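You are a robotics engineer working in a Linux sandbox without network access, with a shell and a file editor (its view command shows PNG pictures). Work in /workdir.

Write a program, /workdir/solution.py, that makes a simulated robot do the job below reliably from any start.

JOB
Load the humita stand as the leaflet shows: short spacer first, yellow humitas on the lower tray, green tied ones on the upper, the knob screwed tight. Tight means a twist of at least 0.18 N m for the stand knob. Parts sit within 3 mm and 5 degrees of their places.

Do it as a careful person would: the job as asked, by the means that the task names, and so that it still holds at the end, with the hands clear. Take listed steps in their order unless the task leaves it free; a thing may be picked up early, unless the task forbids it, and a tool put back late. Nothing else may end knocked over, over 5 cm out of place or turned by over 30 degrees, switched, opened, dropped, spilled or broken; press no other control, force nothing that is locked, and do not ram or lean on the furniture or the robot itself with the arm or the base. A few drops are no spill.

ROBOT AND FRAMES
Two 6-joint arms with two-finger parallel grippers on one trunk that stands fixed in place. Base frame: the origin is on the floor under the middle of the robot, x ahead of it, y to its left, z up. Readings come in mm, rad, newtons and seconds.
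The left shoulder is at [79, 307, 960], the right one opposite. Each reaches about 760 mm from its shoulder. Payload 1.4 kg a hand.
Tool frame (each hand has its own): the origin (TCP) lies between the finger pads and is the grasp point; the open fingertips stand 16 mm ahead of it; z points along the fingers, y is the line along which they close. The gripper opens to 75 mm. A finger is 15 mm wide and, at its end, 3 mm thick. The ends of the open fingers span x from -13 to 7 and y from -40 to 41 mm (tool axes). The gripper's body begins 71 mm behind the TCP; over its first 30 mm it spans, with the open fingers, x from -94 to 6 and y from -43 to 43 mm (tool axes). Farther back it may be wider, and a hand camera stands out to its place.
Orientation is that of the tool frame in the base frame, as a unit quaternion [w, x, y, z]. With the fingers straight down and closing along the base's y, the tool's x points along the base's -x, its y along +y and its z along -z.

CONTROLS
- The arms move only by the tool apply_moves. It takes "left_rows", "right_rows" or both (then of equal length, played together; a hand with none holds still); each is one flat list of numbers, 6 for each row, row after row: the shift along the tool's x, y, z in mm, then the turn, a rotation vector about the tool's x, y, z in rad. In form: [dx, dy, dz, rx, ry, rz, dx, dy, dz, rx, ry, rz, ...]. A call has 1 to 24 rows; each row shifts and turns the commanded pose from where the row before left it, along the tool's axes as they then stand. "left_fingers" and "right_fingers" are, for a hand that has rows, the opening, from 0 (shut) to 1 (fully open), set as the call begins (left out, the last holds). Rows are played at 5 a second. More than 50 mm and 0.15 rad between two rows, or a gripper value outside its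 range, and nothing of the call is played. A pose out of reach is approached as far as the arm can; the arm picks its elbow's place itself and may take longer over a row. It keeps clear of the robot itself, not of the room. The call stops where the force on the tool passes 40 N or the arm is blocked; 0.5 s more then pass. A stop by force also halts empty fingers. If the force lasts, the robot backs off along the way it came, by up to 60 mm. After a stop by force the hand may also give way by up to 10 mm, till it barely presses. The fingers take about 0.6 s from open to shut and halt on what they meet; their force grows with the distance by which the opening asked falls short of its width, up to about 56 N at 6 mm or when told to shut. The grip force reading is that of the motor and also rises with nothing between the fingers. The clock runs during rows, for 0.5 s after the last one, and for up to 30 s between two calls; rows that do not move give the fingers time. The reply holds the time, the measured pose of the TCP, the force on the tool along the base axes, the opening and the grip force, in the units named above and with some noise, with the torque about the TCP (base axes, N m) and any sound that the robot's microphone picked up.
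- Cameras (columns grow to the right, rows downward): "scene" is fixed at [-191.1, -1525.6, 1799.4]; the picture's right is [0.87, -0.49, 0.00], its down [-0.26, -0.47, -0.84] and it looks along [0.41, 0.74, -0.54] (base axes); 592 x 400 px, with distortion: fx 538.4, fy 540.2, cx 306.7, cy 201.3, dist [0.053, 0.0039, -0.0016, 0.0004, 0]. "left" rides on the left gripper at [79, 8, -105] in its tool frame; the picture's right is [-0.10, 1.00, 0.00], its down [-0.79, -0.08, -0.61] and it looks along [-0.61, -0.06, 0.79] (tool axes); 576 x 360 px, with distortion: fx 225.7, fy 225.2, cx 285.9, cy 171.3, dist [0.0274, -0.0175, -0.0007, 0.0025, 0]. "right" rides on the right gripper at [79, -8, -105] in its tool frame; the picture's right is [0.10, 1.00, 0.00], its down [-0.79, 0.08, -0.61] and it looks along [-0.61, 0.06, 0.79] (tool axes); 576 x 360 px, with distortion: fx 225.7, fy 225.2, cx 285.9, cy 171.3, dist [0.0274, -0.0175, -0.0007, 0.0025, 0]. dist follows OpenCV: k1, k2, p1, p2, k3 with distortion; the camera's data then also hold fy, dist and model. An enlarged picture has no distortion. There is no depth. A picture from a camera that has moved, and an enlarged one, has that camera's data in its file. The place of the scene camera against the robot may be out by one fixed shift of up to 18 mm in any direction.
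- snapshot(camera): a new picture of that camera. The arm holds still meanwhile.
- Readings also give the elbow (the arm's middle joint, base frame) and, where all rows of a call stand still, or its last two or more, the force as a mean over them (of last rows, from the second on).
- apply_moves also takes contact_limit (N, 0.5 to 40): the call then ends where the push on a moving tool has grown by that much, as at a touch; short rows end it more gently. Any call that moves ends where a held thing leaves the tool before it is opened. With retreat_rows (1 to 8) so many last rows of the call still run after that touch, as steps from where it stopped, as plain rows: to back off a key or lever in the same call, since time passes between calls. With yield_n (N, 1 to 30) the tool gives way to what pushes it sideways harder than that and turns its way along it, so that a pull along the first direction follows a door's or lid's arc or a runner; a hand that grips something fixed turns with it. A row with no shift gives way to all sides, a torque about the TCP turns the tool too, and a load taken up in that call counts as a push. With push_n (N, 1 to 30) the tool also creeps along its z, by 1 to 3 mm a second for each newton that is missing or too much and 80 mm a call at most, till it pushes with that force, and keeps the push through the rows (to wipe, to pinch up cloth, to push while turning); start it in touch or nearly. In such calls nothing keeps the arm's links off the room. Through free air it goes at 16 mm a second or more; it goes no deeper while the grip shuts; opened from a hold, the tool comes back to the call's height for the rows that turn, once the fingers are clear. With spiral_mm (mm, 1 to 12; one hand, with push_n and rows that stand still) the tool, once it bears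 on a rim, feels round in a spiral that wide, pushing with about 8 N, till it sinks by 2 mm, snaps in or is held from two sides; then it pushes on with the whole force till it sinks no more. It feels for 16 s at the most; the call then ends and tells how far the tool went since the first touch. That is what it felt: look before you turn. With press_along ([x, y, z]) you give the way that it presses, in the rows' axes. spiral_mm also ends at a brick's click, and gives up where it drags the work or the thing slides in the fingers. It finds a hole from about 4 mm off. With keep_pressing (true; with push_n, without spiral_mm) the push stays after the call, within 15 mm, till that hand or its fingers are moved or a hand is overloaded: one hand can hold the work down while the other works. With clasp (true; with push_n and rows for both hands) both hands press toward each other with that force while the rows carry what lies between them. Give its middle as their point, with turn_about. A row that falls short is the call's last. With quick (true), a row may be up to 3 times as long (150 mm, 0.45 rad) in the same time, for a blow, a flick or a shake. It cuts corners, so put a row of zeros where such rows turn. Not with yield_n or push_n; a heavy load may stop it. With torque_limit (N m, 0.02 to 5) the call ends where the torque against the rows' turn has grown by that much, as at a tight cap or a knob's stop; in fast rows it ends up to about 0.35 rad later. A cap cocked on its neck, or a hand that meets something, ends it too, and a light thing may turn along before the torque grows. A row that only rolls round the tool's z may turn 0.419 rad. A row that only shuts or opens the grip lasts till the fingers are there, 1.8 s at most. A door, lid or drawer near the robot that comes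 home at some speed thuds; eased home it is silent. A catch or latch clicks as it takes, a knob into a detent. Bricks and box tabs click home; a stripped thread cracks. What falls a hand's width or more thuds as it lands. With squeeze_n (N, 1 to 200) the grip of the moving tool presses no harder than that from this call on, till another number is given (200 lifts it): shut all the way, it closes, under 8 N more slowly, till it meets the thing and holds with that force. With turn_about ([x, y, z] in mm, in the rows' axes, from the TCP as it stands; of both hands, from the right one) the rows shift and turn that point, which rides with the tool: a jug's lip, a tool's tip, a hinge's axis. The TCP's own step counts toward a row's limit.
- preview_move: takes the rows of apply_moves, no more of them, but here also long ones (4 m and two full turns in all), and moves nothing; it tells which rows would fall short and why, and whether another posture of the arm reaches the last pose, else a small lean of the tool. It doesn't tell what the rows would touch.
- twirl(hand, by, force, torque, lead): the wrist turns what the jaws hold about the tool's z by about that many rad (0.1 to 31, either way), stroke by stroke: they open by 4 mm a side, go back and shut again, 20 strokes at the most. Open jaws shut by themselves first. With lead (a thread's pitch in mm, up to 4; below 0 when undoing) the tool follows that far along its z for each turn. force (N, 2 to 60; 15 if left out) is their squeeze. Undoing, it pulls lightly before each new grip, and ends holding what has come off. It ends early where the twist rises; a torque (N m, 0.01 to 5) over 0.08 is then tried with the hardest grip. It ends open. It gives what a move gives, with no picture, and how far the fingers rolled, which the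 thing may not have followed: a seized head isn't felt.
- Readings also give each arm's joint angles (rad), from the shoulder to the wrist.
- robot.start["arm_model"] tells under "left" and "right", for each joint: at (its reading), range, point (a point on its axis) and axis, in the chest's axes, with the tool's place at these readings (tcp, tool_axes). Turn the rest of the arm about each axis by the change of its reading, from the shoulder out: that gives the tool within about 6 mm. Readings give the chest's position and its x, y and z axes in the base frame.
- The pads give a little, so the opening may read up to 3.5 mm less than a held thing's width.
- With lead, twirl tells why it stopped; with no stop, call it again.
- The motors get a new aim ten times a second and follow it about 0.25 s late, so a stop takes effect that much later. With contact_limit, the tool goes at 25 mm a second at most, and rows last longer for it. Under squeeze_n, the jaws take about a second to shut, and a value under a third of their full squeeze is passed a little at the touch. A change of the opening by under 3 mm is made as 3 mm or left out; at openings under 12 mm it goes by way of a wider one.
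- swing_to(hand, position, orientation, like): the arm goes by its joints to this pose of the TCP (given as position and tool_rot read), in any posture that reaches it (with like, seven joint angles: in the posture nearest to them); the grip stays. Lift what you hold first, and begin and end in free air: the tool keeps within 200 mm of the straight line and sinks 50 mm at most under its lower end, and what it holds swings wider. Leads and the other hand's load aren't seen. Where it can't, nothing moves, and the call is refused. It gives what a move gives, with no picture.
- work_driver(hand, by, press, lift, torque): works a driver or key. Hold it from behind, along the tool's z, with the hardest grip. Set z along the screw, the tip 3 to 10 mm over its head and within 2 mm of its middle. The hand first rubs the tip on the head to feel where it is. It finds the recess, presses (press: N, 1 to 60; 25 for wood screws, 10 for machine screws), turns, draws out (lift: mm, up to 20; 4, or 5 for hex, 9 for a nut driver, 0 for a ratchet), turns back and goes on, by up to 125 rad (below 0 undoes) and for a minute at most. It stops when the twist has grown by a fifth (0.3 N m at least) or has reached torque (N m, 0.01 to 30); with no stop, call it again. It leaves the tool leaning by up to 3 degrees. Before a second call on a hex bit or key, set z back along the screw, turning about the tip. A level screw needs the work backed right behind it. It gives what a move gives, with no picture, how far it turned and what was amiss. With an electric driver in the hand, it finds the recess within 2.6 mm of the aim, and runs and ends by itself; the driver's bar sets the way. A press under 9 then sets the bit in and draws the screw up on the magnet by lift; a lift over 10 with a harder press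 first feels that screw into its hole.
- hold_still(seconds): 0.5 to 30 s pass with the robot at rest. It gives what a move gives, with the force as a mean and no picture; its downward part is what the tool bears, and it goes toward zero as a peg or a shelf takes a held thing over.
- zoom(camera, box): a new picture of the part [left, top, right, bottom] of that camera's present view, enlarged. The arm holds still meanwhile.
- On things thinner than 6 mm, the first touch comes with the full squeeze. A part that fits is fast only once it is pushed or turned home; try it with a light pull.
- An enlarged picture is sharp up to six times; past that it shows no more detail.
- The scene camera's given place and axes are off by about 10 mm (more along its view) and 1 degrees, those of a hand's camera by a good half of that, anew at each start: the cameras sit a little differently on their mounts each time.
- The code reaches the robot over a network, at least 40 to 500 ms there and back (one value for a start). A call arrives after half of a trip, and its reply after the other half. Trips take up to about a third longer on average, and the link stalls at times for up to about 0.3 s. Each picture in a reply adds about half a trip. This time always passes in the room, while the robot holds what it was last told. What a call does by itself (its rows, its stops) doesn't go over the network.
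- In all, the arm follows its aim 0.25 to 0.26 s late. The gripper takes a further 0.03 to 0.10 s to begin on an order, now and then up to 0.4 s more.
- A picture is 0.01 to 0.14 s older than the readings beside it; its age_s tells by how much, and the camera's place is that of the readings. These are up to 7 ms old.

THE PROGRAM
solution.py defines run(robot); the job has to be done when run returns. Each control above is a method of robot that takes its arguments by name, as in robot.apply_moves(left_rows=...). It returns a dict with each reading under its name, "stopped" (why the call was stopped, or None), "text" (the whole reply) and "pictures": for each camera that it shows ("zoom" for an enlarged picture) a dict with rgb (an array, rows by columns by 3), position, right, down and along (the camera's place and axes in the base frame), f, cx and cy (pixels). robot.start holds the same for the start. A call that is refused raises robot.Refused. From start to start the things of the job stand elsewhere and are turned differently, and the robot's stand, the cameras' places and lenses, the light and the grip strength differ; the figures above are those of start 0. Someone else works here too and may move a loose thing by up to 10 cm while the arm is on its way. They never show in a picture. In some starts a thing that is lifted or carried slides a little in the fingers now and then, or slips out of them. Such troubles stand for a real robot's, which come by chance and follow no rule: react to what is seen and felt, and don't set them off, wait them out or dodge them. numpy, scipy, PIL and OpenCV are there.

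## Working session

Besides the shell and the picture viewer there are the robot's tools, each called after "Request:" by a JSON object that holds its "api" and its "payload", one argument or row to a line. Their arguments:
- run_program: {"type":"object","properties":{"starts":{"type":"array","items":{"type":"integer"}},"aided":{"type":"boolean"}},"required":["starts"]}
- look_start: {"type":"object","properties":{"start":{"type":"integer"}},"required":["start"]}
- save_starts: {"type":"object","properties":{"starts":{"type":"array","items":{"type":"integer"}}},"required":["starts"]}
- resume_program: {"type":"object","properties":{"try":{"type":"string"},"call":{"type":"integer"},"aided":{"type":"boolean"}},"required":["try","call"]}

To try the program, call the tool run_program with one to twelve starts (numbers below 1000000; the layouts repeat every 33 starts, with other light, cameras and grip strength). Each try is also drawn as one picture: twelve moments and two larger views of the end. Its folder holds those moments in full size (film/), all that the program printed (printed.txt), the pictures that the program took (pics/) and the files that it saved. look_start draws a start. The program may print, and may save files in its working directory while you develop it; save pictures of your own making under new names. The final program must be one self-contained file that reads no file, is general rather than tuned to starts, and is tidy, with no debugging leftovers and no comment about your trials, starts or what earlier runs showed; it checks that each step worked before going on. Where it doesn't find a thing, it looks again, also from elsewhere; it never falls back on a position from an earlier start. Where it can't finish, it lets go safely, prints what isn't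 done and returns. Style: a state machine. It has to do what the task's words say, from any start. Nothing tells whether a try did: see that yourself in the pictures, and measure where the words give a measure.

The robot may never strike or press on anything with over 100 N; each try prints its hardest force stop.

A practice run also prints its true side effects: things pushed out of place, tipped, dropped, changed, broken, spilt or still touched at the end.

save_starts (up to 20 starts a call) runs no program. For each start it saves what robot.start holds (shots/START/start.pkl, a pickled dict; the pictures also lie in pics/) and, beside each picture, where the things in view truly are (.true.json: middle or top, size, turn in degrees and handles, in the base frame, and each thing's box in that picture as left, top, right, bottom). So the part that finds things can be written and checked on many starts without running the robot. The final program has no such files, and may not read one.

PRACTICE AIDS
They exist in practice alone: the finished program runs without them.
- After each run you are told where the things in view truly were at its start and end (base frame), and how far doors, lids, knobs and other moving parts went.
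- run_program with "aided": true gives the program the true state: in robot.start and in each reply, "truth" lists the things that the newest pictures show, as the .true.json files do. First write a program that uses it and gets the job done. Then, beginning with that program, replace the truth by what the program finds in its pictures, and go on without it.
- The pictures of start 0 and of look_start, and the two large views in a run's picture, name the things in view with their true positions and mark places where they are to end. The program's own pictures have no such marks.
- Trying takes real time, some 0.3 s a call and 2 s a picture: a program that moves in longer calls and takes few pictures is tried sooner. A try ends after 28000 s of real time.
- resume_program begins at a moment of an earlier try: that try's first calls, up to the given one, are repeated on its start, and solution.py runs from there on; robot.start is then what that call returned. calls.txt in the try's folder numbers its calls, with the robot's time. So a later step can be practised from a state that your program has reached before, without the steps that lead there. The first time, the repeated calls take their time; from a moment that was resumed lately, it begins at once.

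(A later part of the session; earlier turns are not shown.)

```bash
cd /workdir; cat src/p8*
```

```text
# ---------------------------------------------------------------- taking and placing things

# Where a part is tried, one place after the other, till the rod's tip enters it.
PROBES = np.vstack([np.zeros(3), ring(3.3, 0, 6), ring(6.2, 0, 12)])
SHOULDER_PROBES = np.vstack([np.zeros(3), ring(2.3, 0, 6)[[0, 2, 4, 1, 3, 5]]])


class Screwing:
    """Keeps track of the knob on its thread: long strokes while it runs free, small steps at the end."""

    TWIST = 0.27        # N m above that of the running knob, at which it is left

    def __init__(self, gap):
        self.way = gap / THREAD_PITCH * 2 * np.pi       # the turn that should bring it down
        self.turned, self.free, self.wary = 0.0, [0.1], False
        self.seated = None      # how far it had turned when it met the hub
        self.tight = False

    def height(self):
        return max(0.0, self.way - self.turned) * THREAD_PITCH / (2 * np.pi)

    def hopeful(self):
        return self.turned < self.way + 4 * np.pi

    def step(self):
        """How far the knob may go before the twist is read again."""
        if self.seated:
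            return deg(4)
        return deg(12) if self.wary else max(deg(12), self.way - deg(130) - self.turned)

    def note(self, step, torque, stopped):
        """Take in a step and the torque at its end."""
        self.turned += step
        twist = torque - np.median(self.free)
        self.wary = bool(stopped)
        if self.seated:
            self.tight = twist > self.TWIST * (0.7 if self.turned > self.seated + deg(70) else 1)
            self.seated = self.seated if twist > 0.04 else None
        elif twist > 0.08:
            self.seated = self.turned
        elif not stopped:
            self.free.append(torque)


class Hands:
    """Everything that is done with the grippers."""

    def __init__(self, cell, eyes):
        self.cell, self.eyes, self.world = cell, eyes, cell.world

    def rise(self, arm, height, speed=70, wait=0):
        arm.glide(self.world.raised(arm, arm.tool, arm.tool[2, 3] + height), speed, wait)

    def approach(self, arm, thing, grasp):
        """Bring the open hand over a thing, and make sure that it is still there."""
        world, (wide, close) = self.world, openings(thing.kind)
        for _ in range(2):
            self.eyes.locate(arm, thing, wide)
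            T = level(thing.pose) @ grasp
            costs = [crowding_cost(world.changed([thing]), arm, T, opening) for opening in (wide, close)]
            hover = world.raised(arm, T, T[2, 3] + thing.height - GRIPS[thing.kind].corner + 14)
            self.cell.travel(arm, hover, wait=2, opening=wide if costs[0] < costs[1] + 0.7 else close)
            if not thing.on_table and self.eyes.sight_top_tray(arm):
                break
            seen = self.eyes.remeasure(arm, thing, 5.0)
            if seen is not None:
                thing.pose = seen if thing.kind == 'tray' else shift(*(seen - thing.pose)[:2, 3] / 2) @ thing.pose
                break

    def take(self, arm, thing, grasp):
        """Close the hand on a thing."""
        grip = GRIPS[thing.kind]
        self.approach(arm, thing, grasp)
        frame = level(thing.pose)
        arm.glide(frame @ grasp, 50, wait=1)
        arm.settle(frame @ grasp, level=1.5, height=1.2, turn=deg(1.5), point=PINCH)
        if arm.miss(frame @ grasp, PINCH) > 5:
            raise Trouble('the hand does not get to the ' + thing.kind)
        arm.rest(2, opening=0, squeeze_n=grip.squeeze)
        across = arm.tool[:3, 1]
        frame[:2, 3] -= across[:2] * apply(inv(arm.tool), frame[:3, 3] + (grip.corner + 8) * UP)[1]
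        if thing.kind in HUMITAS + ('foot',):
            frame = frame @ spin(2, wrap(heading(across) - yaw_of(frame), np.pi / 2))
        thing.grasp = inv(frame) @ arm.tool
        arm.held, arm.weight = thing, grip.weight
        arm.check_hold()

    def lift(self, arm):
        """Lift the held thing; a tray is first drawn out from under the stand."""
        for tray in self.world.of('tray'):
            away = np.r_[arm.held.xy - tray.xy, 0]
            if tray.fitted and arm.held.kind == 'tray' and norm(away) < TRAYS_APART - 5:
                arm.glide(shift(z=9) @ arm.tool, 30, wait=1)
                arm.glide(shift(*away * (TRAYS_APART / norm(away) - 1)) @ arm.tool, 50, wait=1)
        self.rise(arm, 25, 50, wait=2)
        self.eyes.inspect(arm)

    def let_go(self, arm, at, rise):
        """Open the fingers and lift the hand off what it held."""
        thing = arm.held
        arm.rest(2, opening=openings(thing.kind)[1] + 2)
        arm.held, arm.weight, arm.push = None, 0.0, np.zeros(3)
        if thing.kind == 'foot':
            self.world.move_stand(at)
        thing.pose, thing.grasp = at, None
        self.rise(arm, rise)

    def slide(self, arm, target):
        """Slide the held foot over the table, bearing most of its weight."""
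        foot = arm.held
        arm.glide(arm.tool, wait=2)
        for attempt in range(4):
            now = arm.tool @ inv(foot.grasp)
            way = (target - now)[:3, 3] * (1, 1, 0)
            if norm(way) < 3 and abs(wrap(yaw_of(target) - yaw_of(now))) < deg(5):
                break
            arm.push = way / norm(way) * (0.6 + 0.5 * attempt)
            arm.glide(target @ foot.grasp, 45, wait=1)
        self.leave_foot(arm)

    def leave_foot(self, arm):
        arm.weight, arm.push = 0.0, np.zeros(3)
        arm.glide(arm.tool, wait=2)
        at = arm.tool @ inv(arm.held.grasp)
        self.let_go(arm, upright(*at[:2, 3], TABLE, yaw_of(at)), 65)

    def carry(self, arm, target, height):
        """Bring the held thing to some height over a target."""
        T = target @ arm.held.grasp
        self.cell.travel(arm, self.world.raised(arm, T, T[2, 3] + height), wait=2)
        self.eyes.inspect(arm)

    def set_down(self, arm, target, fine=False):
        """Lower the held thing to a target just beneath it, and let go."""
        thing = arm.held
        grip, centre = GRIPS[thing.kind], apply(inv(thing.grasp), (0, 0, 5))
        T = shift(z=4 if thing.kind in HUMITAS else 1.2) @ target @ thing.grasp
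        arm.glide(shift(z=6) @ T, 50, wait=1)
        if fine:
            arm.settle(shift(z=6) @ T, level=2.0, height=3, point=centre, tries=3)
        arm.glide(T, 30, wait=1)
        arm.settle(T, *(1.1, 2.0) if fine else (3.0, 1.5), point=centre)
        if thing.kind == 'tray':
            arm.weight = 0.0
            arm.glide(shift(z=-1.5) @ arm.tool, 20, wait=1)
        at = arm.tool @ inv(thing.grasp)
        self.let_go(arm, upright(*at[:2, 3], target[2, 3], yaw_of(at)), thing.height - grip.corner + 14)

    def put(self, arm, target):
        """Put the held thing down on the table."""
        self.carry(arm, target, 30)
        self.set_down(arm, target)

    def lay(self, arm, pocket):
        """Lay the held humita in a pocket of the top tray."""
        tray, (along, across, yaw) = self.world.top_tray(), -0.7 * arm.held.drift
        self.carry(arm, tray.pose @ pocket, 36)
        self.eyes.sight_top_tray(arm)
        self.set_down(arm, tray.pose @ pocket @ upright(along, across, 0, yaw), fine=True)

    def sink(self, arm, seat, z, slack):
        """Lower the held part along the rod to a height, pressing lightly if need be. True if it got there."""
        for force in (0.0, 2.0):
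            arm.push = -force * UP
            arm.glide(shift(z=z - seat[2, 3]) @ seat @ arm.held.grasp, 25, wait=1)
            arm.push = np.zeros(3)
            if (arm.tool @ inv(arm.held.grasp))[2, 3] < z + slack:
                return True
        return False

    def find_tip(self, arm, seat):
        """Lower the held part over the rod's tip, feeling round for it. Returns the seat as it was felt."""
        thing = arm.held
        depth, slack = (8.5, 5.0) if thing.kind == 'knob' else (12.0, 6.0)
        self.carry(arm, over_rod(seat), 6)
        for probe in shift(*PROBES.T) @ seat:
            above = over_rod(probe) @ thing.grasp
            arm.glide(above, 30, wait=1)
            arm.settle(above, level=0.7, height=3, turn=deg(0.7), point=inv(thing.grasp)[:3, 3])
            if self.sink(arm, probe, TABLE + ROD_TOP - depth, slack):
                return probe
            arm.glide(above, 30)
        raise Trouble('the %s does not go over the rod' % thing.kind)

    def rub(self, arm, seat, azimuth):
        """Push the held part slowly to and fro across the rod, bearing on it lightly and turning it a little."""
        height, commands = (arm.tool @ inv(arm.held.grasp))[2, 3] - 6, []
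        for a, yaw in zip(azimuth + deg([0, 180, 60, 240, 120, 300]), deg([3, -3, 6, -6, 9, 0])):
            q = arm.cal.joints(shift(z=height - seat[2, 3]) @ seat @ spin(2, yaw) @ arm.held.grasp)
            for force in (0.8, 1.8, 2.8, 2.8):
                arm.push = np.array([force * np.cos(a), force * np.sin(a), -0.4])
                commands.append(q + arm.sag(q))
        arm.push = np.zeros(3)
        arm.send(commands + [q + arm.sag(q)], 1)

    def pass_shoulder(self, arm, seat):
        """Get the held part from the round stud onto the square rod. Returns the seat as it was felt."""
        for k, probe in enumerate(shift(*SHOULDER_PROBES.T) @ seat):
            if k:
                arm.glide(shift(z=TABLE + 137 - seat[2, 3]) @ probe @ arm.held.grasp, 25, wait=1)
            if self.sink(arm, probe, TABLE + 118, 5.0):
                return probe
            self.rub(arm, probe, deg(30) * k)
            if self.sink(arm, probe, TABLE + 118, 5.0):
                return probe
        return None

    def thread(self, arm, seat):
        """Lower the held spacer or tray down the rod."""
        thing = arm.held
        felt = self.pass_shoulder(arm, self.find_tip(arm, seat))
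        end = release_pose(thing.kind, shift(z=1.5) @ seat, thing.grasp)[2, 3]
        for z in [z for z in TABLE + np.array([95, 70]) if z > end + 6] + [end] if felt is not None else ():
            felt = shift(*(arm.tool @ inv(thing.grasp) - felt)[:2, 3] / 2) @ felt
            if not self.sink(arm, felt, z, 5.0):
                self.rub(arm, felt, 0.0)
                if not self.sink(arm, felt, z, 7.0):
                    felt = None
                    break
        if felt is None:
            arm.glide(over_rod(seat) @ thing.grasp, 25)
            raise Trouble('the %s sticks on the rod' % thing.kind)
        self.let_go(arm, seat, TABLE + ROD_TOP + 25 - arm.tool[2, 3])

    def roll(self, arm, centre, grasp, start, end, speed=200, wait=0, **options):
        """Swing the hand round the knob's axis. Returns why it was stopped, or None."""
        yaws = np.linspace(start, end, int(abs(end - start) / deg(4)) + 2)[1:]
        return arm.follow(arm.through(centre @ spin(2, yaws) @ grasp), speed, wait, **options)

    def start_knob(self, arm, seat):
        """Set the held knob on the stud, and give it a first turn."""
        first, last = widest_turn(self.world, arm, over_rod(seat), arm.held.grasp)
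        last = max(last, first - 4 * KNOB_FACE)
        felt = self.find_tip(arm, seat @ spin(2, first)) @ spin(2, -first)
        arm.push = -2.0 * UP
        self.roll(arm, felt @ shift(z=THREAD_LENGTH), arm.held.grasp, first, last, 150)
        arm.push = np.zeros(3)
        arm.glide(arm.tool, wait=1)
        self.let_go(arm, seat @ shift(z=THREAD_LENGTH), 35)

    def screw(self, arm, centre, grasp, first, stroke, gap):
        """Turn the knob clockwise, stroke by stroke, till it is tight; gap is how high it stands now."""
        wide, screwing = openings('knob')[0], Screwing(gap)
        start = centre @ shift(z=gap) @ spin(2, first) @ grasp
        self.cell.travel(arm, self.world.raised(arm, start, start[2, 3] + 30), wait=1, opening=wide)
        arm.glide(start, 50, wait=2)
        while screwing.hopeful():
            arm.rest(2, opening=0, squeeze_n=32)
            if abs(arm.width - GRIPS['knob'].width) > 4:
                raise Trouble('the knob is not between the fingers')
            yaw = first
            while yaw > first - stroke + 0.01 and not screwing.tight:
                step, quick = min(screwing.step(), yaw - first + stroke), screwing.step() > deg(20)
                arm.push = -2.0 * UP * (screwing.turned < 2 * np.pi)
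                stopped = self.roll(arm, centre @ shift(z=screwing.height()), grasp, yaw, yaw - step,
                                    *(220, 0) if quick else (120, 2), **({'torque_limit': 0.25} if quick else {}))
                arm.push = np.zeros(3)
                step = wrap(yaw - yaw_of(arm.tool @ inv(grasp))) if stopped else step
                screwing.note(step, arm.moment[2], stopped)
                yaw -= step
            here = centre @ shift(z=screwing.height())
            if screwing.seated:
                self.roll(arm, here, grasp, yaw, yaw + deg(2.5), 100)
            arm.rest(2, opening=wide)
            if screwing.tight:
                break
            self.roll(arm, here, grasp, yaw, first, 250, 1)
        self.rise(arm, 35)
        if not screwing.tight:
            raise Trouble('the knob does not get tight')

    def withdraw(self, arm):
        """Get the hand free: what it holds goes back to where it was taken from."""
        arm.push = np.zeros(3)
        if arm.held and arm.held.kind == 'foot':
            self.leave_foot(arm)
        elif arm.held:
            self.put(arm, level(arm.held.pose))
        else:
            arm.rest(2, opening=min(75, max(arm.opening, arm.width + 12)))
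            self.rise(arm, 50)
```

```bash
cd /workdir; cat src/p9*; cat dev/harness.py; cat dev/build.sh
```

```text
# ---------------------------------------------------------------- the job

MOST_TROUBLES = 14
MOST_SLIDES = 5


class Job:
    """The state machine: each state is a method that returns the next one, or None at the end."""

    def __init__(self, robot):
        self.robot, self.cell = robot, Cell(robot)
        self.world, self.arms = self.cell.world, self.cell.arms
        self.eyes = Eyes(self.cell)
        self.hands = Hands(self.cell, self.eyes)
        self.plan = None
        self.transfer, self.arrives = None, False       # the transfer under way; whether it ends on the stand
        self.pocket = None                              # its target in the top tray's frame, for a humita
        self.calibrated = self.tight = self.done = False
        self.troubles = self.slides = 0

    def advance(self, state):
        try:
            return state()
        except Exception as why:
            print('Trouble:', why)
            self.troubles += 1
            return None if state == self.finish else self.recover if self.troubles <= MOST_TROUBLES else self.finish

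    def calibrate(self):
        if not self.cell.active:
            self.cell.spread_arms()
        self.calibrated = self.eyes.calibrate()
        if not self.calibrated:
            raise Trouble('the pictures of the trays do not tell how the arms stand')
        return self.survey

    def survey(self):
        self.eyes.survey()
        missing = self.eyes.missing()
        if self.world.begun:
            return self.search_stand
        if missing:
            raise Trouble('cannot find: ' + ', '.join(missing))
        self.plan = Plan(self.world, self.arms, choose_spot(self.world, self.arms))
        return self.choose

    def search_stand(self):
        """Measure the stand anew; what is not on the table may have come to rest on it."""
        foot, = self.world.of('foot')
        arm, kind = self.cell.nearest_arm(foot.pose[:3, 3]), self.plan.due()
        self.eyes.locate_stand(arm)
        if not self.world.top_tray():
            self.check_foot()
        if not foot.fitted:
            return self.choose
        self.plan.spot = foot.pose
        if kind in self.eyes.missing() and kind not in HUMITAS:
            part = Thing(kind, self.plan.targets(kind)[0])
            self.world.things.append(part)
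            if not self.check_seat(arm, part):
                self.world.things.remove(part)
        if self.eyes.missing() and self.world.top_tray():
            self.eyes.search_top_tray()
        return self.choose

    def choose(self):
        if self.world.loose('foot'):
            self.transfer, self.arrives = self.plan.placing_foot()
            return self.fetch
        self.plan.spot = self.world.of('foot')[0].pose
        if not self.plan.due():
            return self.review if self.tight else self.tighten
        self.transfer, self.arrives = self.plan.loading()
        return self.aim if self.arrives else self.fetch

    def aim(self):
        """Refer the target to the stand as the arm that is to bring the thing sees it."""
        _, arm, thing, _, target = self.transfer
        if thing.kind in HUMITAS:
            self.pocket = inv(level(self.world.top_tray().pose)) @ target
        else:
            self.eyes.locate_rod(arm)
            self.transfer = self.transfer._replace(target=self.world.of('foot')[0].pose @ inv(self.plan.spot) @ target)
        return self.fetch

    def fetch(self):
        _, arm, thing, grasp, _ = self.transfer
        self.hands.take(arm, thing, grasp)
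        if thing.kind != 'foot':
            self.hands.lift(arm)
        return self.deliver

    def deliver(self):
        _, arm, thing, _, target = self.transfer
        if not self.arrives:
            self.hands.put(arm, target)
        elif thing.kind == 'foot':
            self.hands.slide(arm, target)
        elif thing.kind in HUMITAS:
            self.hands.lay(arm, self.pocket)
        elif thing.kind == 'knob':
            self.hands.start_knob(arm, target)
        else:
            self.hands.thread(arm, target)
        return self.check

    def check(self):
        """See whether the thing has ended where it was to go."""
        _, arm, thing, *_ = self.transfer
        if not self.arrives:
            self.eyes.locate(arm, thing)
        elif thing.kind == 'foot':
            self.eyes.locate_stand(arm)
            self.slides += 1
            self.check_foot()
        elif thing.kind in HUMITAS:
            self.check_humita(arm, thing, self.pocket)
        elif not self.check_seat(arm, thing):
            raise Trouble('the %s is not on its seat' % thing.kind)
        return self.choose

    def check_foot(self):
        """The foot is well placed if the job can be done from where it stands about as well as was planned."""
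        foot, = self.world.of('foot')
        miss = inv(self.plan.spot) @ foot.pose
        foot.fitted = True
        if max(norm(miss[:2, 3]) / 4, abs(wrap(yaw_of(miss), np.pi / 2)) / deg(5)) > 1:
            here, planned = (rehearse(self.world, self.arms, spot, 130) for spot in (foot.pose, self.plan.spot))
            foot.fitted = here < planned + 2 * self.slides or self.slides >= MOST_SLIDES

    def check_seat(self, arm, part):
        """A part counts as fitted only if it shows on the rod."""
        part.fitted = True
        try:
            seated = self.eyes.is_seated(arm, part)
        finally:
            part.fitted = False
        part.fitted = seated
        return seated

    def check_humita(self, arm, humita, pocket):
        """A humita that is not well within the tolerance stays loose, and will be laid again."""
        offset = self.eyes.offset_in_pocket(arm, humita, pocket)
        share = max(norm(offset[:2]) / 3.0, abs(offset[2]) / deg(5))
        humita.layings += 1
        humita.fitted = share < min(0.62 + 0.1 * humita.layings, 0.97) or humita.layings > 5 and share < 2
        humita.drift = np.clip(humita.drift + offset, *np.outer((-1, 1), (3, 3, deg(4))))

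    def tighten(self):
        tray = self.world.top_tray()
        arm, *strokes = knob_strokes(self.world, self.arms, upright(*tray.xy, TABLE + STEPS[-1][1]))
        knob, = self.world.of('knob')
        if not self.check_seat(arm, knob):
            raise Trouble('the knob is not on the rod')
        gap = knob.pose[2, 3] - tray.pose[2, 3] - tray.height
        self.hands.screw(arm, upright(*knob.xy, knob.pose[2, 3] - gap), *strokes, gap)
        if self.eyes.knob_gap(arm) > 3:
            raise Trouble('the knob is tight but not down')
        self.tight = True
        return self.review

    def review(self):
        """See whether the green humitas have kept their places."""
        for humita in self.world.of('green humita'):
            pockets = self.world.top_tray().pose @ POCKETS
            pocket = POCKETS[norm(pockets[:, :2, 3] - humita.xy, axis=1).argmin()]
            offset = self.eyes.offset_in_pocket(self.cell.nearest_arm(humita.pose[:3, 3]), humita, pocket)
            if (norm(offset[:2]) > 2.8 or abs(offset[2]) > deg(4.7)) and humita.layings <= 5:
                humita.fitted, humita.drift = False, np.zeros(3)
                return self.choose
        self.done = True
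        return self.finish

    def recover(self):
        """Get the hand free, and look at everything anew."""
        if self.cell.active:
            self.hands.withdraw(self.cell.active)
        return self.survey if self.calibrated else self.calibrate

    def finish(self):
        if not self.done:
            left = [kind for kind, _ in STEPS[self.plan.step() if self.plan else 0:]]
            print('Not done:', ', '.join(left + ['tightening the knob'] * (not self.tight)) or 'the last look')
            if self.cell.active:
                self.hands.withdraw(self.cell.active)
        self.cell.park()
        return None


def run(robot):
    job = Job(robot)
    state = job.calibrate
    while state:
        state = job.advance(state)


# ======== practice harness
import pickle,time,traceback,io,os,glob,zlib
np.set_printoptions(precision=1,suppress=True,linewidth=200)
NAMES={'steamer stand foot':'foot','steamer tray':'tray','short spacer':'short spacer','long spacer':'long spacer','stand knob':'knob','cheese humita':'yellow humita','sweet humita':'green humita','cheese humita board':'board','sweet humita board':'board'}
class Spy:
    def __init__(s,robot): s.r=robot; s.n=0; s.start=robot.start; s.Refused=robot.Refused; s.clock=0; s.truth=None; s.last=None
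    def __getattr__(s,name):
        f=getattr(s.r,name)
        def call(**k):
            s.n+=1
            rep=f(**k); s.last=rep
            s.clock=rep.get('clock',s.clock)
            if rep.get('truth'): s.truth=rep['truth']
            odd={a:b for a,b in rep.items() if not a.startswith(('left_','right_','chest','stops so','stopped in')) and 'joints allow' not in a and a not in('clock','text','pictures','truth') and b}
            if odd: print('   [%d %s]'%(s.n,name),odd)
            return rep
        return call
class Pk(pickle.Pickler):
    def persistent_id(s,o):
        if isinstance(o,Spy): return ('robot',)
        if isinstance(o,type) and globals().get(o.__name__) is o and o.__module__==__name__: return ('class',o.__name__)
        if isinstance(o,dict) and 'steel' in o and 'covered' in o: return ('empty',)
        if isinstance(o,dict) and 'text' in o and 'pictures' in o: return ('value',{k:v for k,v in o.items() if k!='pictures'})
        if isinstance(o,np.ndarray) and o.ndim==3 and o.dtype==np.uint8: return ('jpg',cv2.imencode('.jpg',o,[1,97])[1].tobytes())
class Un(pickle.Unpickler):
    def persistent_load(s,p):
        if p[0]=='jpg': return cv2.imdecode(np.frombuffer(p[1],'u1'),1)
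        return s.robot if p[0]=='robot' else globals()[p[1]] if p[0]=='class' else {} if p[0]=='empty' else p[1]
def restore(path,robot=None):
    u=Un(open(path,'rb')); u.robot=robot; return u.load()
def show(t,arrives):
    T=t.target@t.grasp
    print('== %s%s %s tilt %.0f cost %.1f from'%('' if arrives else 'aside ',t.thing.kind,t.arm.side,np.degrees(lean(t.grasp)),t.cost),t.thing.pose[:3,3],'to',t.target[:3,3],'yaw %.0f'%np.degrees(yaw_of(t.target)))
class _VL:
    def append(s,d):
        with open('views.pkl','ab') as f: pickle.dump([d],f)
VLOG=_VL()
LIMIT=5200
_init=View.__init__
def _logged(s,picture,arm=None):
    _init(s,picture,arm)
    if arm:
        import sys
        who=[];f=sys._getframe(1)
        while f and len(who)<5:
            if not f.f_code.co_name.startswith(('<','photograph','run','drive')): who.append(f.f_code.co_name)
            f=f.f_back
        h=arm.held
        VLOG.append(dict(n=arm.robot.n,who=who,jpg=cv2.imencode('.jpg',s.rgb,[1,97])[1].tobytes(),f=s.f,centre=s.centre,given=s.given,side=arm.side,q=s.q,play=s.play,width=s.width,cal=arm.cal.x,colour=arm.table_colour,
            held=h and (h.kind,h.grasp.copy()),things=[(t.kind,t.pose.copy(),t.fitted) for t in JOB.world.things],truth=arm.robot.truth))
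View.__init__=_logged
_print=print
LOGF=[]
def print(*a,**k):
    line=' '.join(('%.2f'%x if isinstance(x,(float,np.floating)) else str(x)) for x in a)
    if not LOGF: LOGF.append(open('log.txt','w'))
    LOGF[0].write(line+'\n'); LOGF[0].flush()
def D(a): return np.degrees(a)
def tline(*keys):
    return ' | '.join('%s %s %g %s'%(t['name'].split()[0][:3]+t['name'].split()[-1][:2],','.join('%g'%c for c in t['centre']),t['yaw'],t.get('tilt') or '') for t in JOB.robot.truth or [] if NAMES.get(t['name']) in keys)
def around(cls,name):
    def deco(f):
        old=getattr(cls,name)
        def new(*a,**k): return f(lambda:old(*a,**k),*a,**k)
        new.__name__=name; setattr(cls,name,new)
    return deco
def dpose(A,B):
    if B is None: return 'NONE'
    X=inv(A)@B; return '%s %s'%(X[:3,3],D(turn_of(X)))
@around(Job,'fetch')
def _(go,s): show(s.transfer,s.arrives); return go()
@around(Job,'survey')
def _(go,s):
    try: return go()
    finally: print('  things',' '.join('%s%s(%.0f,%.0f)'%(t.kind[:2],'*'*int(t.fitted),*t.xy) for t in s.world.things),'missing',s.eyes.missing(),'spot',s.plan and s.plan.spot[:2,3])
@around(Eyes,'calibrate')
def _(go,s):
    r=go(); c=s.calibrator; print('  cal',r,[c.count(a) for a in s.cell.arms],c.sightings and float(np.median(np.abs(c.solve())))); return r
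LAST={}
_measure=measure
def measure(*a,**k):
    r=_measure(*a,**k); LAST['bo']=r[1]; return r
_fit=fit_outline
def fit_outline(*a,**k):
    r=_fit(*a,**k); LAST['fit']=r[1:]; return r
_ft=find_tray
def find_tray(*a,**k):
    r=_ft(*a,**k); LAST['n']=r[1]; return r
_me=match_edges
def match_edges(views,T,*a,**k):
    r=_me(views,T,*a,**k); print('  edges',JOB.robot.n,dpose(T,r[0]),float(r[1])); return r
@around(Eyes,'remeasure')
def _(go,s,arm,t,*a):
    r=go(); print('  meas',arm.robot.n,dpose(t.pose,r),LAST['n'] if t.kind=='tray' else float(LAST['bo'])); return r
@around(Eyes,'inspect')
def _(go,s,arm):
    g=arm.held.grasp; LAST.clear(); go(); print('  inhand',arm.robot.n,dpose(inv(g),inv(arm.held.grasp)) if arm.held.grasp is not g else 'NONE',LAST.get('n',''),np.array(LAST.get('fit',[]))*100,'w',arm.width,'tilt',[t.get('tilt') for t in arm.robot.truth or [] if NAMES.get(t['name'])==arm.held.kind and t.get('tilt')])
@around(Eyes,'sight_top_tray')
def _(go,s,arm):
    t=s.world.top_tray(); T=t.pose; r=go(); print('  tray',arm.robot.n,dpose(T,t.pose if r else None),LAST['n'],'z %.1f tilt %.1f'%(t.pose[2,3]-TABLE,D(tilt_of(t.pose)))); return r
@around(Eyes,'offset_in_pocket')
def _(go,s,arm,h,p):
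    r=go(); print('  POCKET',r[:2],float(D(r[2]))); return r
@around(Eyes,'knob_gap')
def _(go,s,arm):
    r=go(); print('  knob gap',float(r),LAST.get('fit'),tline('knob','tray','foot')); return r
@around(Arm,'settle')
def _(go,s,T,*a,**k):
    r=go()
    if not r: print('  unsettled',s.robot.n,apply(s.tool,k.get('point',(0,0,0)))-apply(T,k.get('point',(0,0,0))),D(turn_of(s.tool@inv(T))),'q',np.round(s.q,2).tolist(),'lag',s.lag*1000)
    return r
@around(Arm,'send')
def _(go,s,c,*a,**k):
    r=go()
    if r and 'torque' not in r: print('  send stop',s.robot.n,r[:50],'q',np.round(s.q,2).tolist(),'c',np.round(np.reshape(c,(-1,6))[-1:],2).tolist())
    return r
@around(Hands,'take')
def _(go,s,arm,t,g):
    go(); print('  gripped',arm.robot.n,arm.width,arm.reply[arm.side+'_finger_force'],dpose(inv(g),inv(t.grasp)))
@around(Hands,'sink')
def _(go,s,arm,seat,z,slack):
    r=go(); now=arm.tool@inv(arm.held.grasp); print('  sink',arm.robot.n,r,round(z-TABLE),now[:3,3]-(*seat[:2,3],z),D(turn_of(now@inv(seat)))); return r
@around(Hands,'roll')
def _(go,s,arm,centre,grasp,a,b,*x,**k):
    r=go()
    if b<a and (a-b>deg(13) or arm.moment[2]>0.15 or r): print('  roll',arm.robot.n,round(D(a-b)),(arm.tool@inv(grasp)-centre)[:3,3],'Mz',float(arm.moment[2]),'w',arm.width,r or '')
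    return r
@around(Screwing,'note')
def _(go,s,*a):
    go()
    if s.seated: print('  seated %.2f of %.2f now +%.0f free %.2f'%(s.seated/6.283,s.way/6.283,D(s.turned-s.seated),np.median(s.free)),float(a[1]),s.tight)
@around(Hands,'rub')
def _(go,s,arm,seat,a):
    go(); print('  rubbed',((arm.tool@inv(arm.held.grasp))[:3,3]-(*seat[:2,3],TABLE)))
@around(Hands,'let_go')
def _(go,s,arm,at,rise):
    now=arm.tool@inv(arm.held.grasp); t=s.world.top_tray()
    if arm.held.kind in HUMITAS and at[2,3]>TABLE+20: print('  release',dpose(t.pose@JOB.pocket,now))
    go()
def _traced(name):
    old=getattr(Job,name)
    def new(s):
        try: return old(s)
        except Trouble: raise
        except Exception: print('EXC',traceback.format_exc()[-900:]); raise
    new.__name__=name; setattr(Job,name,new)
for _n in 'calibrate survey search_stand choose aim fetch deliver check tighten review recover finish'.split(): _traced(_n)
def resync(job,robot):
    for arm in job.arms:
        try: arm.read(robot.start)
        except Exception as e: pass
        arm.anchored=False
def drive(robot,resume=None,first=None,stop=None):
    global JOB
    t0=time.time()
    spy=Spy(robot)
    if resume:
        d=restore(glob.glob('/workdir/runs/'+resume)[0],spy); JOB=d['job']; spy.n=d['n']; spy.start=d['start']; spy.first=robot.start; state=getattr(JOB,d['state'])
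    else:
        JOB=Job(spy); state=JOB.calibrate
    job=JOB
    try:
        if first: state=first(job) 
        while state:
            if state.__name__ not in('aim','fetch','check'): Pk(open('ck_%04d.pkl'%spy.n,'wb')).dump(dict(job=job,n=spy.n,state=state.__name__,start={'pictures':{k:{a:b for a,b in v.items() if a!='rgb'} for k,v in spy.start['pictures'].items()}}))
            if state.__name__ not in('aim','fetch','deliver','check'): print('#### call %d t=%.0f real %.0f cpu %.0f %s'%(spy.n,spy.clock,time.time()-t0,time.process_time(),state.__name__))
            if stop and stop(job,state) or time.time()-t0>LIMIT: break
            state=job.advance(state) if hasattr(job,'advance') else state()
        Pk(open('end_%04d.pkl'%spy.n,'wb')).dump(dict(job=job,n=spy.n,state='choose',start={'pictures':{k:{a:b for a,b in v.items() if a!='rgb'} for k,v in spy.start['pictures'].items()}}))
    except Exception:
        print(traceback.format_exc()[-900:])
    finally:
        print('#### end call %d t=%.0f real %.0f done %s troubles %d'%(spy.n,spy.clock,time.time()-t0,job.done,job.troubles))
#!/bin/bash
cd /workdir; cat src/p[1-9]* dev/harness.py > solution.py
if [ -f "$1" ]; then cat $1 >> solution.py; else echo "def run(robot): drive(robot${1:+,$1})" >> solution.py; fi
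python -m py_compile solution.py && rm -rf __pycache__
```

```bash
cd /workdir; wc dev/mock.py dev/lib.py; cat dev/mock.py; cat dev/lib.py; cat dev/sub.py; cat dev/cl.sh; ls runs | tail -20
```

```text
  158   732 11912 dev/mock.py
   70   268  4653 dev/lib.py
  228  1000 16565 total
"""Offline stand-in: python dev/mock.py LAYOUT [slip rate] [moves] -> /tmp/mock/LAYOUT/log.txt"""
import sys,os,json,glob
_ARGS=sys.argv[1:]
os.makedirs('/tmp/mock/'+_ARGS[0],exist_ok=True); os.chdir('/tmp/mock/'+_ARGS[0]); os.system('rm -f *')
for _f in sorted(glob.glob('/workdir/src/p*.py'))+['/workdir/dev/harness.py']: exec(compile(open(_f).read(),_f,'exec'))
COL={'table':(92,138,133),'board':(222,160,100),'yellow humita':(222,186,84),'green humita':(140,150,62),'steel':(172,166,154),'knob':(44,44,46),'floor':(190,170,140)}
def box(l,w,z0,z1): return np.c_[tuple(grid((-l,l),(-w,w),(z0,z1)))].astype(float)
def cyl(r,z0,z1,n=40): return np.vstack([ring(r,z0,n),ring(r,z1,n)])
class Obj:
    def __init__(s,kind,T): s.kind,s.T,s.on,s.hand,s.turned=kind,T,None,None,0.0
class Mock:
    class Refused(Exception): pass
    def __init__(s,seed,slip,moves):
        s.rng=np.random.default_rng(seed); s.slip,s.moves=slip,moves; seen={}
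        for f in glob.glob('/workdir/shots/%d/pics/*.true.json'%(seed%33)):
            for t in json.load(open(f))['things']:
                if t['name'] in NAMES: seen[t['name'],tuple(t['centre'])]=t
        s.objs=[Obj(NAMES[t['name']],upright(*t['centre'][:2],TABLE,deg(t['yaw']))) for t in seen.values()]
        s.foot=next(o for o in s.objs if o.kind=='foot')
        for o in s.objs: s.rest(o)
        B=np.mean([o.T[:2,3] for o in s.objs if o.kind=='board'],0); s.table=(B[0]-100,B[0]+700,B[1]-720,B[1]+720)
        s.cal={k:Calibration(k,s.rng.normal(size=len(Calibration.SPREAD))*np.r_[[.3]*12,0,.15,.15,1,.7,.7,[.3]*18]) for k in SIGN}
        s.q={k:np.array([0.1*SIGN[k],0.13,1.75,1.26,0,0]) for k in SIGN}; s.cmd={k:forward(k,q) for k,q in s.q.items()}
        s.play={k:np.zeros(6) for k in SIGN}; s.width={k:75.0 for k in SIGN}; s.held={k:None for k in SIGN}; s.clock=0.0; s.mz=0.1
        s.start=s.reply(); s.start['pictures']={k:dict(f=225.7,cx=285.9,cy=171.3) for k in SIGN}
    def world(s):
        w=World([Thing(o.kind,o.T) for o in s.objs if o.kind=='board']); return w
    def stack(s): return sorted((o for o in s.objs if o.on is s.foot),key=lambda o:o.T[2,3])
    def rest(s,o):
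        T=o.T; xy=T[:2,3]; st=s.stack(); trays=[t for t in st if t.kind=='tray' and t is not o]; yaw=yaw_of(T); o.on=None
        if o.kind in SPACERS+('tray','knob') and norm(xy-s.foot.T[:2,3])<6 and T[2,3]>TABLE+5:
            z=st[-1].T[2,3]+SHAPES[st[-1].kind][-1][3] if st else TABLE+14
            if o.kind=='tray': yaw=yaw+np.clip(wrap(yaw_of(s.foot.T)-yaw,np.pi/2),-1,1)+s.rng.uniform(-.06,.06)
            if o.kind=='knob': z=max(z,TABLE+139.4-o.turned/6.283*1.25)
            o.T=upright(*s.foot.T[:2,3],z,yaw); o.on=s.foot
        elif trays and o.kind in SMALL and norm(xy-trays[-1].T[:2,3])<115 and T[2,3]>trays[-1].T[2,3]-5:
            d=xy-trays[-1].T[:2,3]; xy=xy-d+d/norm(d)*max(norm(d),62)
            o.T=upright(*xy,trays[-1].T[2,3]+TRAY_FLOOR,yaw); o.on=trays[-1]
        else:
            o.T=upright(*xy,s.world().support(o.kind,T)[0] if o.kind!='foot' else TABLE,yaw)
    def tool(s,k): return s.cal[k].tool(s.q[k],s.play[k])
    def reply(s,stopped=None):
        r=dict(clock=s.clock,stopped=stopped,text='',pictures={})
        for k,q in s.q.items():
            g=SIGN[k]; r[k+'_joint angles']=np.round([-g*q[0],q[1],0,q[2],q[3],np.pi/2-g*q[4],-g*q[5]],3); r[k+'_position']=forward(k,q)[:3,3].round(1)
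            r[k+'_contact_force']=np.zeros(3); r[k+'_moment']=np.array([0,0,s.mz]); r[k+'_gripper_width']=s.width[k]; r[k+'_finger_force']=0.0
        return r
    def place(s,o,T):
        m=T@inv(o.T)
        for p in s.objs:
            if p.on is o: s.place(p,m@p.T)
        o.T=T
    def step(s,k):
        arm=next(a for a in JOB.arms if a.side==k); q0=s.q[k]; eq=inverse(k,s.cmd[k]); eq[2]=max(eq[2],.3); q=q0
        for _ in range(3): e=eq-arm.sag(q); f=arm.friction(q)*s.rng.uniform(.9,1.02,6); q=np.clip(q0,e-f,e+f)
        s.q[k]=np.clip(q,Q_MIN-.2,Q_MAX+.05); s.play[k]=play_after(s.play[k],[q0,s.q[k]]); s.clock+=.2; o=s.held[k]; s.mz=.1
        if o:
            T=s.tool(k)@o.rel
            if o.kind=='foot':
                if arm.push.any(): s.place(o,upright(*T[:2,3],TABLE,yaw_of(T)))
                else: s.q[k]=q0
            elif o.kind=='knob' and norm(T[:2,3]-s.foot.T[:2,3])<6 and (T[2,3]<TABLE+141 or o.turned>2):
                o.turned=max(0,o.turned-wrap(yaw_of(T)-yaw_of(o.T))); o.T=upright(*s.foot.T[:2,3],TABLE+max(132,139.4-o.turned/6.283*1.25),yaw_of(T))
                s.mz=.1+max(0,np.degrees(o.turned)-7.4/1.25*360)*.011
            else:
                moved=norm(T[:3,3]-o.T[:3,3]); o.T=T
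                if T[2,3]>TABLE+15 and s.rng.random()<s.slip*moved/400:
                    s.held[k]=None; s.width[k]=0.0; o.T=shift(*s.rng.normal(size=2)*6)@T@spin(2,s.rng.normal()*.2); s.rest(o); s.fallen(o); print('  ** slip',o.kind,o.T[:3,3])
                    return 'the held thing left the tool'
    def fallen(s,o): pass
    def fingers(s,k,v):
        o=s.held[k]
        if o and v*75>GRIPS[o.kind].width:
            s.held[k]=None
            if o.kind!='foot': s.rest(o)
        elif o: return
        T=s.tool(k); s.width[k]=v*75
        for o in s.objs if v==0 else ():
            if o.kind=='board': continue
            p=apply(inv(o.T)@T,PINCH); h=SHAPES[o.kind][-1][3]
            if (abs(p[0])<40 and abs(p[1])<14 if o.kind in HUMITAS else norm(p[:2])<10) and 0<p[2]<h+3 and (o.kind=='foot')==(p[2]>80) and (o.on is not s.foot or o.kind=='knob'):
                if o.on is not s.foot and o.kind!='foot': o.T=shift(*-T[:2,1]*apply(inv(T),apply(o.T,(0,0,p[2])))[1])@o.T
                if o.kind in HUMITAS: o.T=o.T@spin(2,wrap(heading(T[:3,1])-yaw_of(o.T),np.pi/2))
                o.rel=inv(T)@o.T; o.on=None; s.held[k]=o; s.width[k]=GRIPS[o.kind].width-.5; break
    def apply_moves(s,left_rows=None,right_rows=None,left_fingers=None,right_fingers=None,**opt):
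        k='left' if left_rows else 'right'; rows=np.reshape(left_rows or right_rows,(-1,6)); v=left_fingers if left_rows else right_fingers
        assert 1<=len(rows)<=24 and norm(rows[:,:3],axis=1).max()<=50 and norm(rows[:,3:],axis=1).max()<=.15 and np.isfinite(rows).all()
        if v is not None: s.fingers(k,v)
        for r in rows:
            s.cmd[k]=s.cmd[k]@pose(r[:3],r[3:]); why=s.step(k)
            if why: s.cmd[k]=forward(k,s.q[k]); return s.reply(why)
        s.clock+=.8; t=JOB.transfer
        if t and not t.thing.fitted and len(rows)>8 and not s.held[k] and s.rng.random()<s.moves:
            o=min(s.objs,key=lambda o:norm(o.T[:3,3]-t.thing.pose[:3,3])+1e3*(o.kind=='board'))
            for _ in range(30 if o.on is None else 0):
                d=np.r_[s.rng.uniform(-70,70,2),0]; T=shift(*d)@o.T@spin(2,s.rng.normal()*.3); rim=apply(T,Thing(o.kind,T).rim())
                if side_gaps(rim,[Thing(p.kind,p.T).prisms()[0] for p in s.objs if p is not o and p.on is None and (p.kind!='board' or o.kind in('tray','foot'))]+[(s.foot.T[0,3],s.foot.T[1,3],0,0,0,120*(o is not s.foot))]).min()>5 and rim[:,0].min()>s.table[0] and min(norm(T[:3,3]-shoulder(a)) for a in SIGN)<690:
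                    s.place(o,T); o is s.foot or s.rest(o); print('  ** moved',o.kind,d); break
        return s.reply()
    def swing_to(s,hand,position,orientation,like=None):
        s.cmd[hand]=pose(position,Rotation.from_quat(np.roll(orientation,-1)).as_rotvec()); s.step(hand); return s.reply()
    def zoom(s,camera,box):
        z=576/(box[2]-box[0]); f=225.7*z; c=(np.array([285.9,171.3])-box[:2])*z; G=forward(camera,s.q[camera])@CAMERA_MOUNT[camera]; s.clock+=.6
        r=s.reply(); r['pictures']={'zoom':dict(rgb=s.render(camera,f,c),f=f,cx=c[0],cy=c[1],position=G[:3,3],right=G[:3,0],down=G[:3,1],along=G[:3,2])}; return r
    def render(s,k,f,c):
        C=s.tool(k)@s.cal[k].mount; eye=C[:3,3]; B=inv(C); im=np.empty((360,576,3),'u1'); im[:]=COL['floor']
        def poly(P,col,shade=1.0):
            p=apply(B,P)
            if p[:,2].max()<12: return
            if p[:,2].min()<10:
                a,b=p[p[:,2]>=10][:,None],p[p[:,2]<10][None]; p=np.vstack([a[:,0],(a+(b-a)*((a[...,2:]-10)/(a[...,2:]-b[...,2:]))).reshape(-1,3)])
            uv=cv2.convexHull((c+f*p[:,:2]/p[:,2:]).astype('f4'))
            if np.abs(uv).max()>3000:
                n,uv=cv2.intersectConvexConvex(uv,np.array([(-9,-9),(600,-9),(600,400),(-9,400)],'f4'))
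                if uv is None or len(uv)<3: return
            m=uv.reshape(-1,2).mean(0); d=uv.reshape(-1,2)-m; uv=m+d*np.maximum(0,1-.5/(norm(d,axis=1,keepdims=True)+1e-6))
            cv2.fillConvexPoly(im,np.round(uv*16).astype('i4'),tuple(float(x*shade) for x in col),cv2.LINE_AA,4)
        x0,x1,y0,y1=s.table; poly(np.c_[tuple(grid((x0,x1),(y0,y1),[TABLE]))],COL['table']); S=COL['steel']; items=[]
        def rod(T,z0):
            if z0<128:
                for j,F in enumerate(T@spin(2,np.arange(4)*np.pi/2)):
                    if apply(inv(F),eye)[0]>5: poly(apply(F,[(5,y,z) for y in(-5,5) for z in(z0,128)]),S,.55+.2*(j%2))
                poly(apply(T,np.vstack([box(5,5,128,128),box(4,4,130,130)])),S,1.2)
            poly(apply(T,cyl(4,max(z0,130),144)),S,.68); poly(apply(T,np.vstack([ring(4,144),ring(3,146)])),S,.9); poly(apply(T,ring(3,146)),S,1.25)
        def draw(o):
            T=o.T
            if o.kind=='board': poly(apply(T,box(160,52.5,0,6)),COL['board'])
            elif o.kind=='foot': poly(apply(T,cyl(70,0,10)),S)
            elif o.kind in HUMITAS: poly(apply(T,HUMITA_SHAPE),COL[o.kind])
            elif o.kind=='knob': poly(apply(T,cyl(10.7,0,17)),COL['knob']); poly(apply(T,np.vstack([cyl(17.6,17,30),ring(15,33)])),COL['knob'])
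            elif o.kind in SPACERS:
                h=SHAPES[o.kind][0][3]; e=h*(apply(inv(T),eye)[2]>h/2); poly(apply(T,cyl(12,0,h)),(100,128,130)); poly(apply(T,ring(12.2,e)),S,1.1); poly(apply(T,ring(7.6,e)),(40,62,62))
            else:
                poly(apply(T,cyl(118,0,8,72)),S); h=ring(2.2,0,8)
                for p in HOLES if norm(eye-T[:3,3])<750 else (): poly(apply(T,p+h),(60,60,58))
                for P in T@POCKETS:
                    for x,y,a,b in FENCES: poly(apply(P@shift(x,y),box(a,b,0,8)),S,.82)
        def hub(T): poly(apply(T,cyl(13.5,3,30)),S,.8); poly(apply(T,ring(13.5,30)),S,1.1); poly(apply(T,box(5.5,5.5,30,30)),(50,50,50))
        on=[o for o in s.objs if norm(o.T[:2,3]-s.foot.T[:2,3])<6 and o is not s.foot and o.T[2,3]<TABLE+146]
        for o in s.objs:
            flat=o.kind in('board','foot','tray'); z=o.T[2,3]-TABLE; far=-norm(o.T[:2,3]-eye[:2]); lev=0 if z<12 else z-TRAY_FLOOR*(o.kind in HUMITAS)
            items.append((round(lev/8),not flat,far,draw,(o,)))
            if o.kind=='tray': items.append((round(lev/8),True,far,hub,(o.T,)))
        top=max([10]+[o.T[2,3]-TABLE+SHAPES[o.kind][-1][3] for o in on])
        if top<146: items.append((max(round(o.T[2,3]-TABLE)/8 for o in on+[s.foot])+.6,True,0,rod,(s.foot.T,top)))
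        for it in sorted(items,key=lambda i:i[:3]): it[3](*it[4])
        for g in(1,-1): poly(apply(s.tool(k),finger_points(s.width[k],g)),(48,50,52))
        return np.clip(cv2.GaussianBlur(im,(0,0),.7)+s.rng.normal(size=im.shape).astype('f4')*2,0,255).astype('u1')
    def verdict(s):
        out=[]
        for o in s.objs:
            if o.kind in HUMITAS and o.on:
                X=min((inv(o.on.T@P)@o.T for P in POCKETS),key=lambda X:norm(X[:2,3])); out.append('%s%.0f %.1f'%(o.kind[0],o.on.T[2,3]-TABLE,norm(X[:2,3])))
        print('#### stack',[o.kind for o in s.stack()],out,'knob',[round(np.degrees(o.turned)-7.4/1.25*360) for o in s.objs if o.kind=='knob'])
if os.path.exists('/workdir/dev/mock_extra.py'): exec(open('/workdir/dev/mock_extra.py').read())
LIMIT=1e9; Pk.dump=lambda *a:None
M=Mock(int(_ARGS[0]),*map(float,(_ARGS[1:]+['0','0'])[:2])); drive(M); M.verdict()
import resource; print('#### cpu %.0f rss %d'%(time.process_time(),resource.getrusage(0).ru_maxrss//1024))
import glob,pickle,sys,json,time
for _f in sorted(glob.glob('/workdir/src/p*.py')): exec(compile(open(_f).read(),_f,'exec'))
np.set_printoptions(precision=2,suppress=True,linewidth=170)
def save(im,name='s.png'): cv2.imwrite('/workdir/dev/'+name,np.ascontiguousarray(im[:,:,::-1]))
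def gridded(v,plane,xs,ys,cell,step=10,lab=2):
    im=v.flatten(v.rgb,plane,np.arange(*xs,cell),np.arange(*ys,cell)); ov=im.copy()
    for x in range(int(np.ceil(xs[0]/step))*step,xs[1],step):
        u=int(round((x-xs[0])/cell)); cv2.line(ov,(u,0),(u,im.shape[0]),(255,255,0) if x else (255,0,0),1)
        if x%(lab*step)==0: cv2.putText(im,str(x),(u+2,12),0,.4,(255,255,0),1); cv2.putText(ov,str(x),(u+2,12),0,.4,(255,255,0),1)
    for y in range(int(np.ceil(ys[0]/step))*step,ys[1],step):
        u=int(round((y-ys[0])/cell)); cv2.line(ov,(0,u),(im.shape[1],u),(255,255,0) if y else (255,0,0),1)
        if y%(lab*step)==0: cv2.putText(im,str(y),(2,u-2),0,.4,(255,255,0),1); cv2.putText(ov,str(y),(2,u-2),0,.4,(255,255,0),1)
    return cv2.addWeighted(im,.72,ov,.28,0)
class FakeArm:
    def __init__(s,side,x): s.side=side; s.cal=Calibration(side,x)
def undump(d,arms):
    v=View.__new__(View); v.rgb=d['rgb']; v.f=d['f']; v.centre=d['centre']; v.size=np.array(v.rgb.shape[1::-1]); v.given=d['given']; v.arm=arms[d['side']]; v.q=d['q']; v.play=d['play']; v.width=d['width']; v.layers={}; v.screens=[]; v.update(); return v
def loadrun(name):
    D=pickle.load(open(f'/workdir/runs/{name}/log.pkl','rb')); D['arms']={s:FakeArm(s,x) for s,x in D['cal'].items()}
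    D['views']=[(l[0],undump(l[1],D['arms']))+tuple(l[2:]) for l in D['log']]
    for a in D['arms'].values(): a.table_colour=table_colour([v[1] for v in D['views'] if v[0]=='survey' and v[1].arm is a])
    tt=np.array([T[:2,3] for k,T in D['truth'] if k=='tray']); mm=np.array([m[0][:2,3] for m in D['markers']])
    if len(mm)==2:
        tt=tt[np.argsort(tt[:,1])]; mm=mm[np.argsort(mm[:,1])]; ang=lambda p:np.arctan2(*(p[1]-p[0])[::-1])
        D['fix']=shift(*mm.mean(0))@spin(2,ang(mm)-ang(tt))@shift(*-tt.mean(0))
    return D
def draw(v,T,clouds,im=None,col=(255,0,0),scale=1):
    im=cv2.resize(v.rgb,None,fx=scale,fy=scale,interpolation=cv2.INTER_CUBIC) if im is None else im
    for c in clouds:
        for p in (v.project(outline(v,apply(T,c),90)[0])+.5)*scale-.5: cv2.circle(im,(int(p[0]*8),int(p[1]*8)),5,col,-1,cv2.LINE_AA,3)
    return im
def tile(ims,cols,w,h,labels=None):
    out=[]
    for i,im in enumerate(ims):
        s=min(w/im.shape[1],h/im.shape[0]); im=cv2.resize(im,None,fx=s,fy=s,interpolation=cv2.INTER_CUBIC if s>1 else cv2.INTER_AREA)
        if im.ndim==2: im=np.dstack([im]*3)
        c=np.zeros((h,w,3),np.uint8); c[:im.shape[0],:im.shape[1]]=im[:h,:w]
        if labels: cv2.putText(c,str(labels[i]),(3,13),0,0.42,(255,255,0),1)
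        out.append(c)
    while len(out)%cols: out.append(np.zeros((h,w,3),np.uint8))
    return np.vstack([np.hstack(out[i:i+cols]) for i in range(0,len(out),cols)])
def vlog(run):
    f=open((run if run[0]=='/' else (glob.glob(f'/workdir/runs/{run}') or sorted(glob.glob(f'/workdir/runs/{run}*')))[0])+'/views.pkl','rb'); out=[]
    while True:
        try: out+=pickle.load(f)
        except (EOFError,pickle.UnpicklingError): return out
def views(run,keep=lambda d:True):
    out=[]
    for d in filter(keep,vlog(run)):
        a=FakeArm(d['side'],d['cal']); a.table_colour=d['colour']
        d['rgb']=cv2.imdecode(np.frombuffer(d['jpg'],'u1'),1)
        v=undump(d,{d['side']:a}); v.n=d['n']; v.who=d['who']; v.held=d['held']; v.truth=d['truth']
        v.world=World()
        for k,T,f in d['things']:
            t=Thing(k,T); t.fitted=f; v.world.things.append(t)
        out.append(v)
    return out
FULL={k:[c for c,_,_ in p] for k,p in OUTLINES.items()}
for k,h in (('short spacer',22),('long spacer',36)): FULL[k]=FULL[k]+[np.vstack([ring(12,0),ring(12,h)])]
FULL['foot']=FULL['foot']+[np.vstack([ring(4,130),ring(4,144),ring(3,146)])]
FULL['tray']=FULL['tray']+[np.vstack([ring(13.5,3),ring(13.5,30)])]
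def overlay(v,scale=1):
    im=cv2.resize(v.rgb,None,fx=scale,fy=scale,interpolation=cv2.INTER_CUBIC)
    held=v.held and v.tool@inv(v.held[1])
    for t in v.world.things:
        if t.kind!='board' and v.depth(apply(t.pose,t.rim())).min()>20 and not (v.held and t.kind==v.held[0] and norm(t.xy-held[:2,3])<15): draw(v,t.pose,FULL[t.kind],im,(255,0,0),scale)
    if v.held and v.held[0]!='foot': draw(v,held,FULL[v.held[0]],im,(0,255,255),scale)
    for s in(1,-1):
        for p in (v.project(apply(v.tool,finger_points(v.width,s)[:5]))+.5)*scale-.5: cv2.circle(im,(int(p[0]),int(p[1])),2,(255,255,0),-1)
    return im
def sub(f,a,b,n=1):
    import glob
    f=glob.glob('/workdir/src/'+f+'*')[0]
    s=open(f).read(); assert a in s,(f,a); open(f,'w').write(s.replace(a,b) if n==0 else s.replace(a,b,n))
#!/bin/bash
# condensed log
grep -E "^==|Trouble|EXC|POCKET|#### end|#### .*(recover|tighten|review)|things|knob gap|Not done" runs/$1/log.txt | sed -e 's/  */ /g' -e 's/ humita//' -e 's/#### call/#/' -e 's/real.*cpu [0-9]*//' -e 's/\.[0-9]\([] ]\)/\1/g' | cut -c1-${2:-120}
027_start16
027_start17
027_start18
027_start2
027_start5
027_start6
027_start8
027_start9
028_start0
028_start11
028_start14
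028_start15
028_start16
028_start17
028_start18
028_start2
028_start5
028_start6
028_start8
028_start9
```

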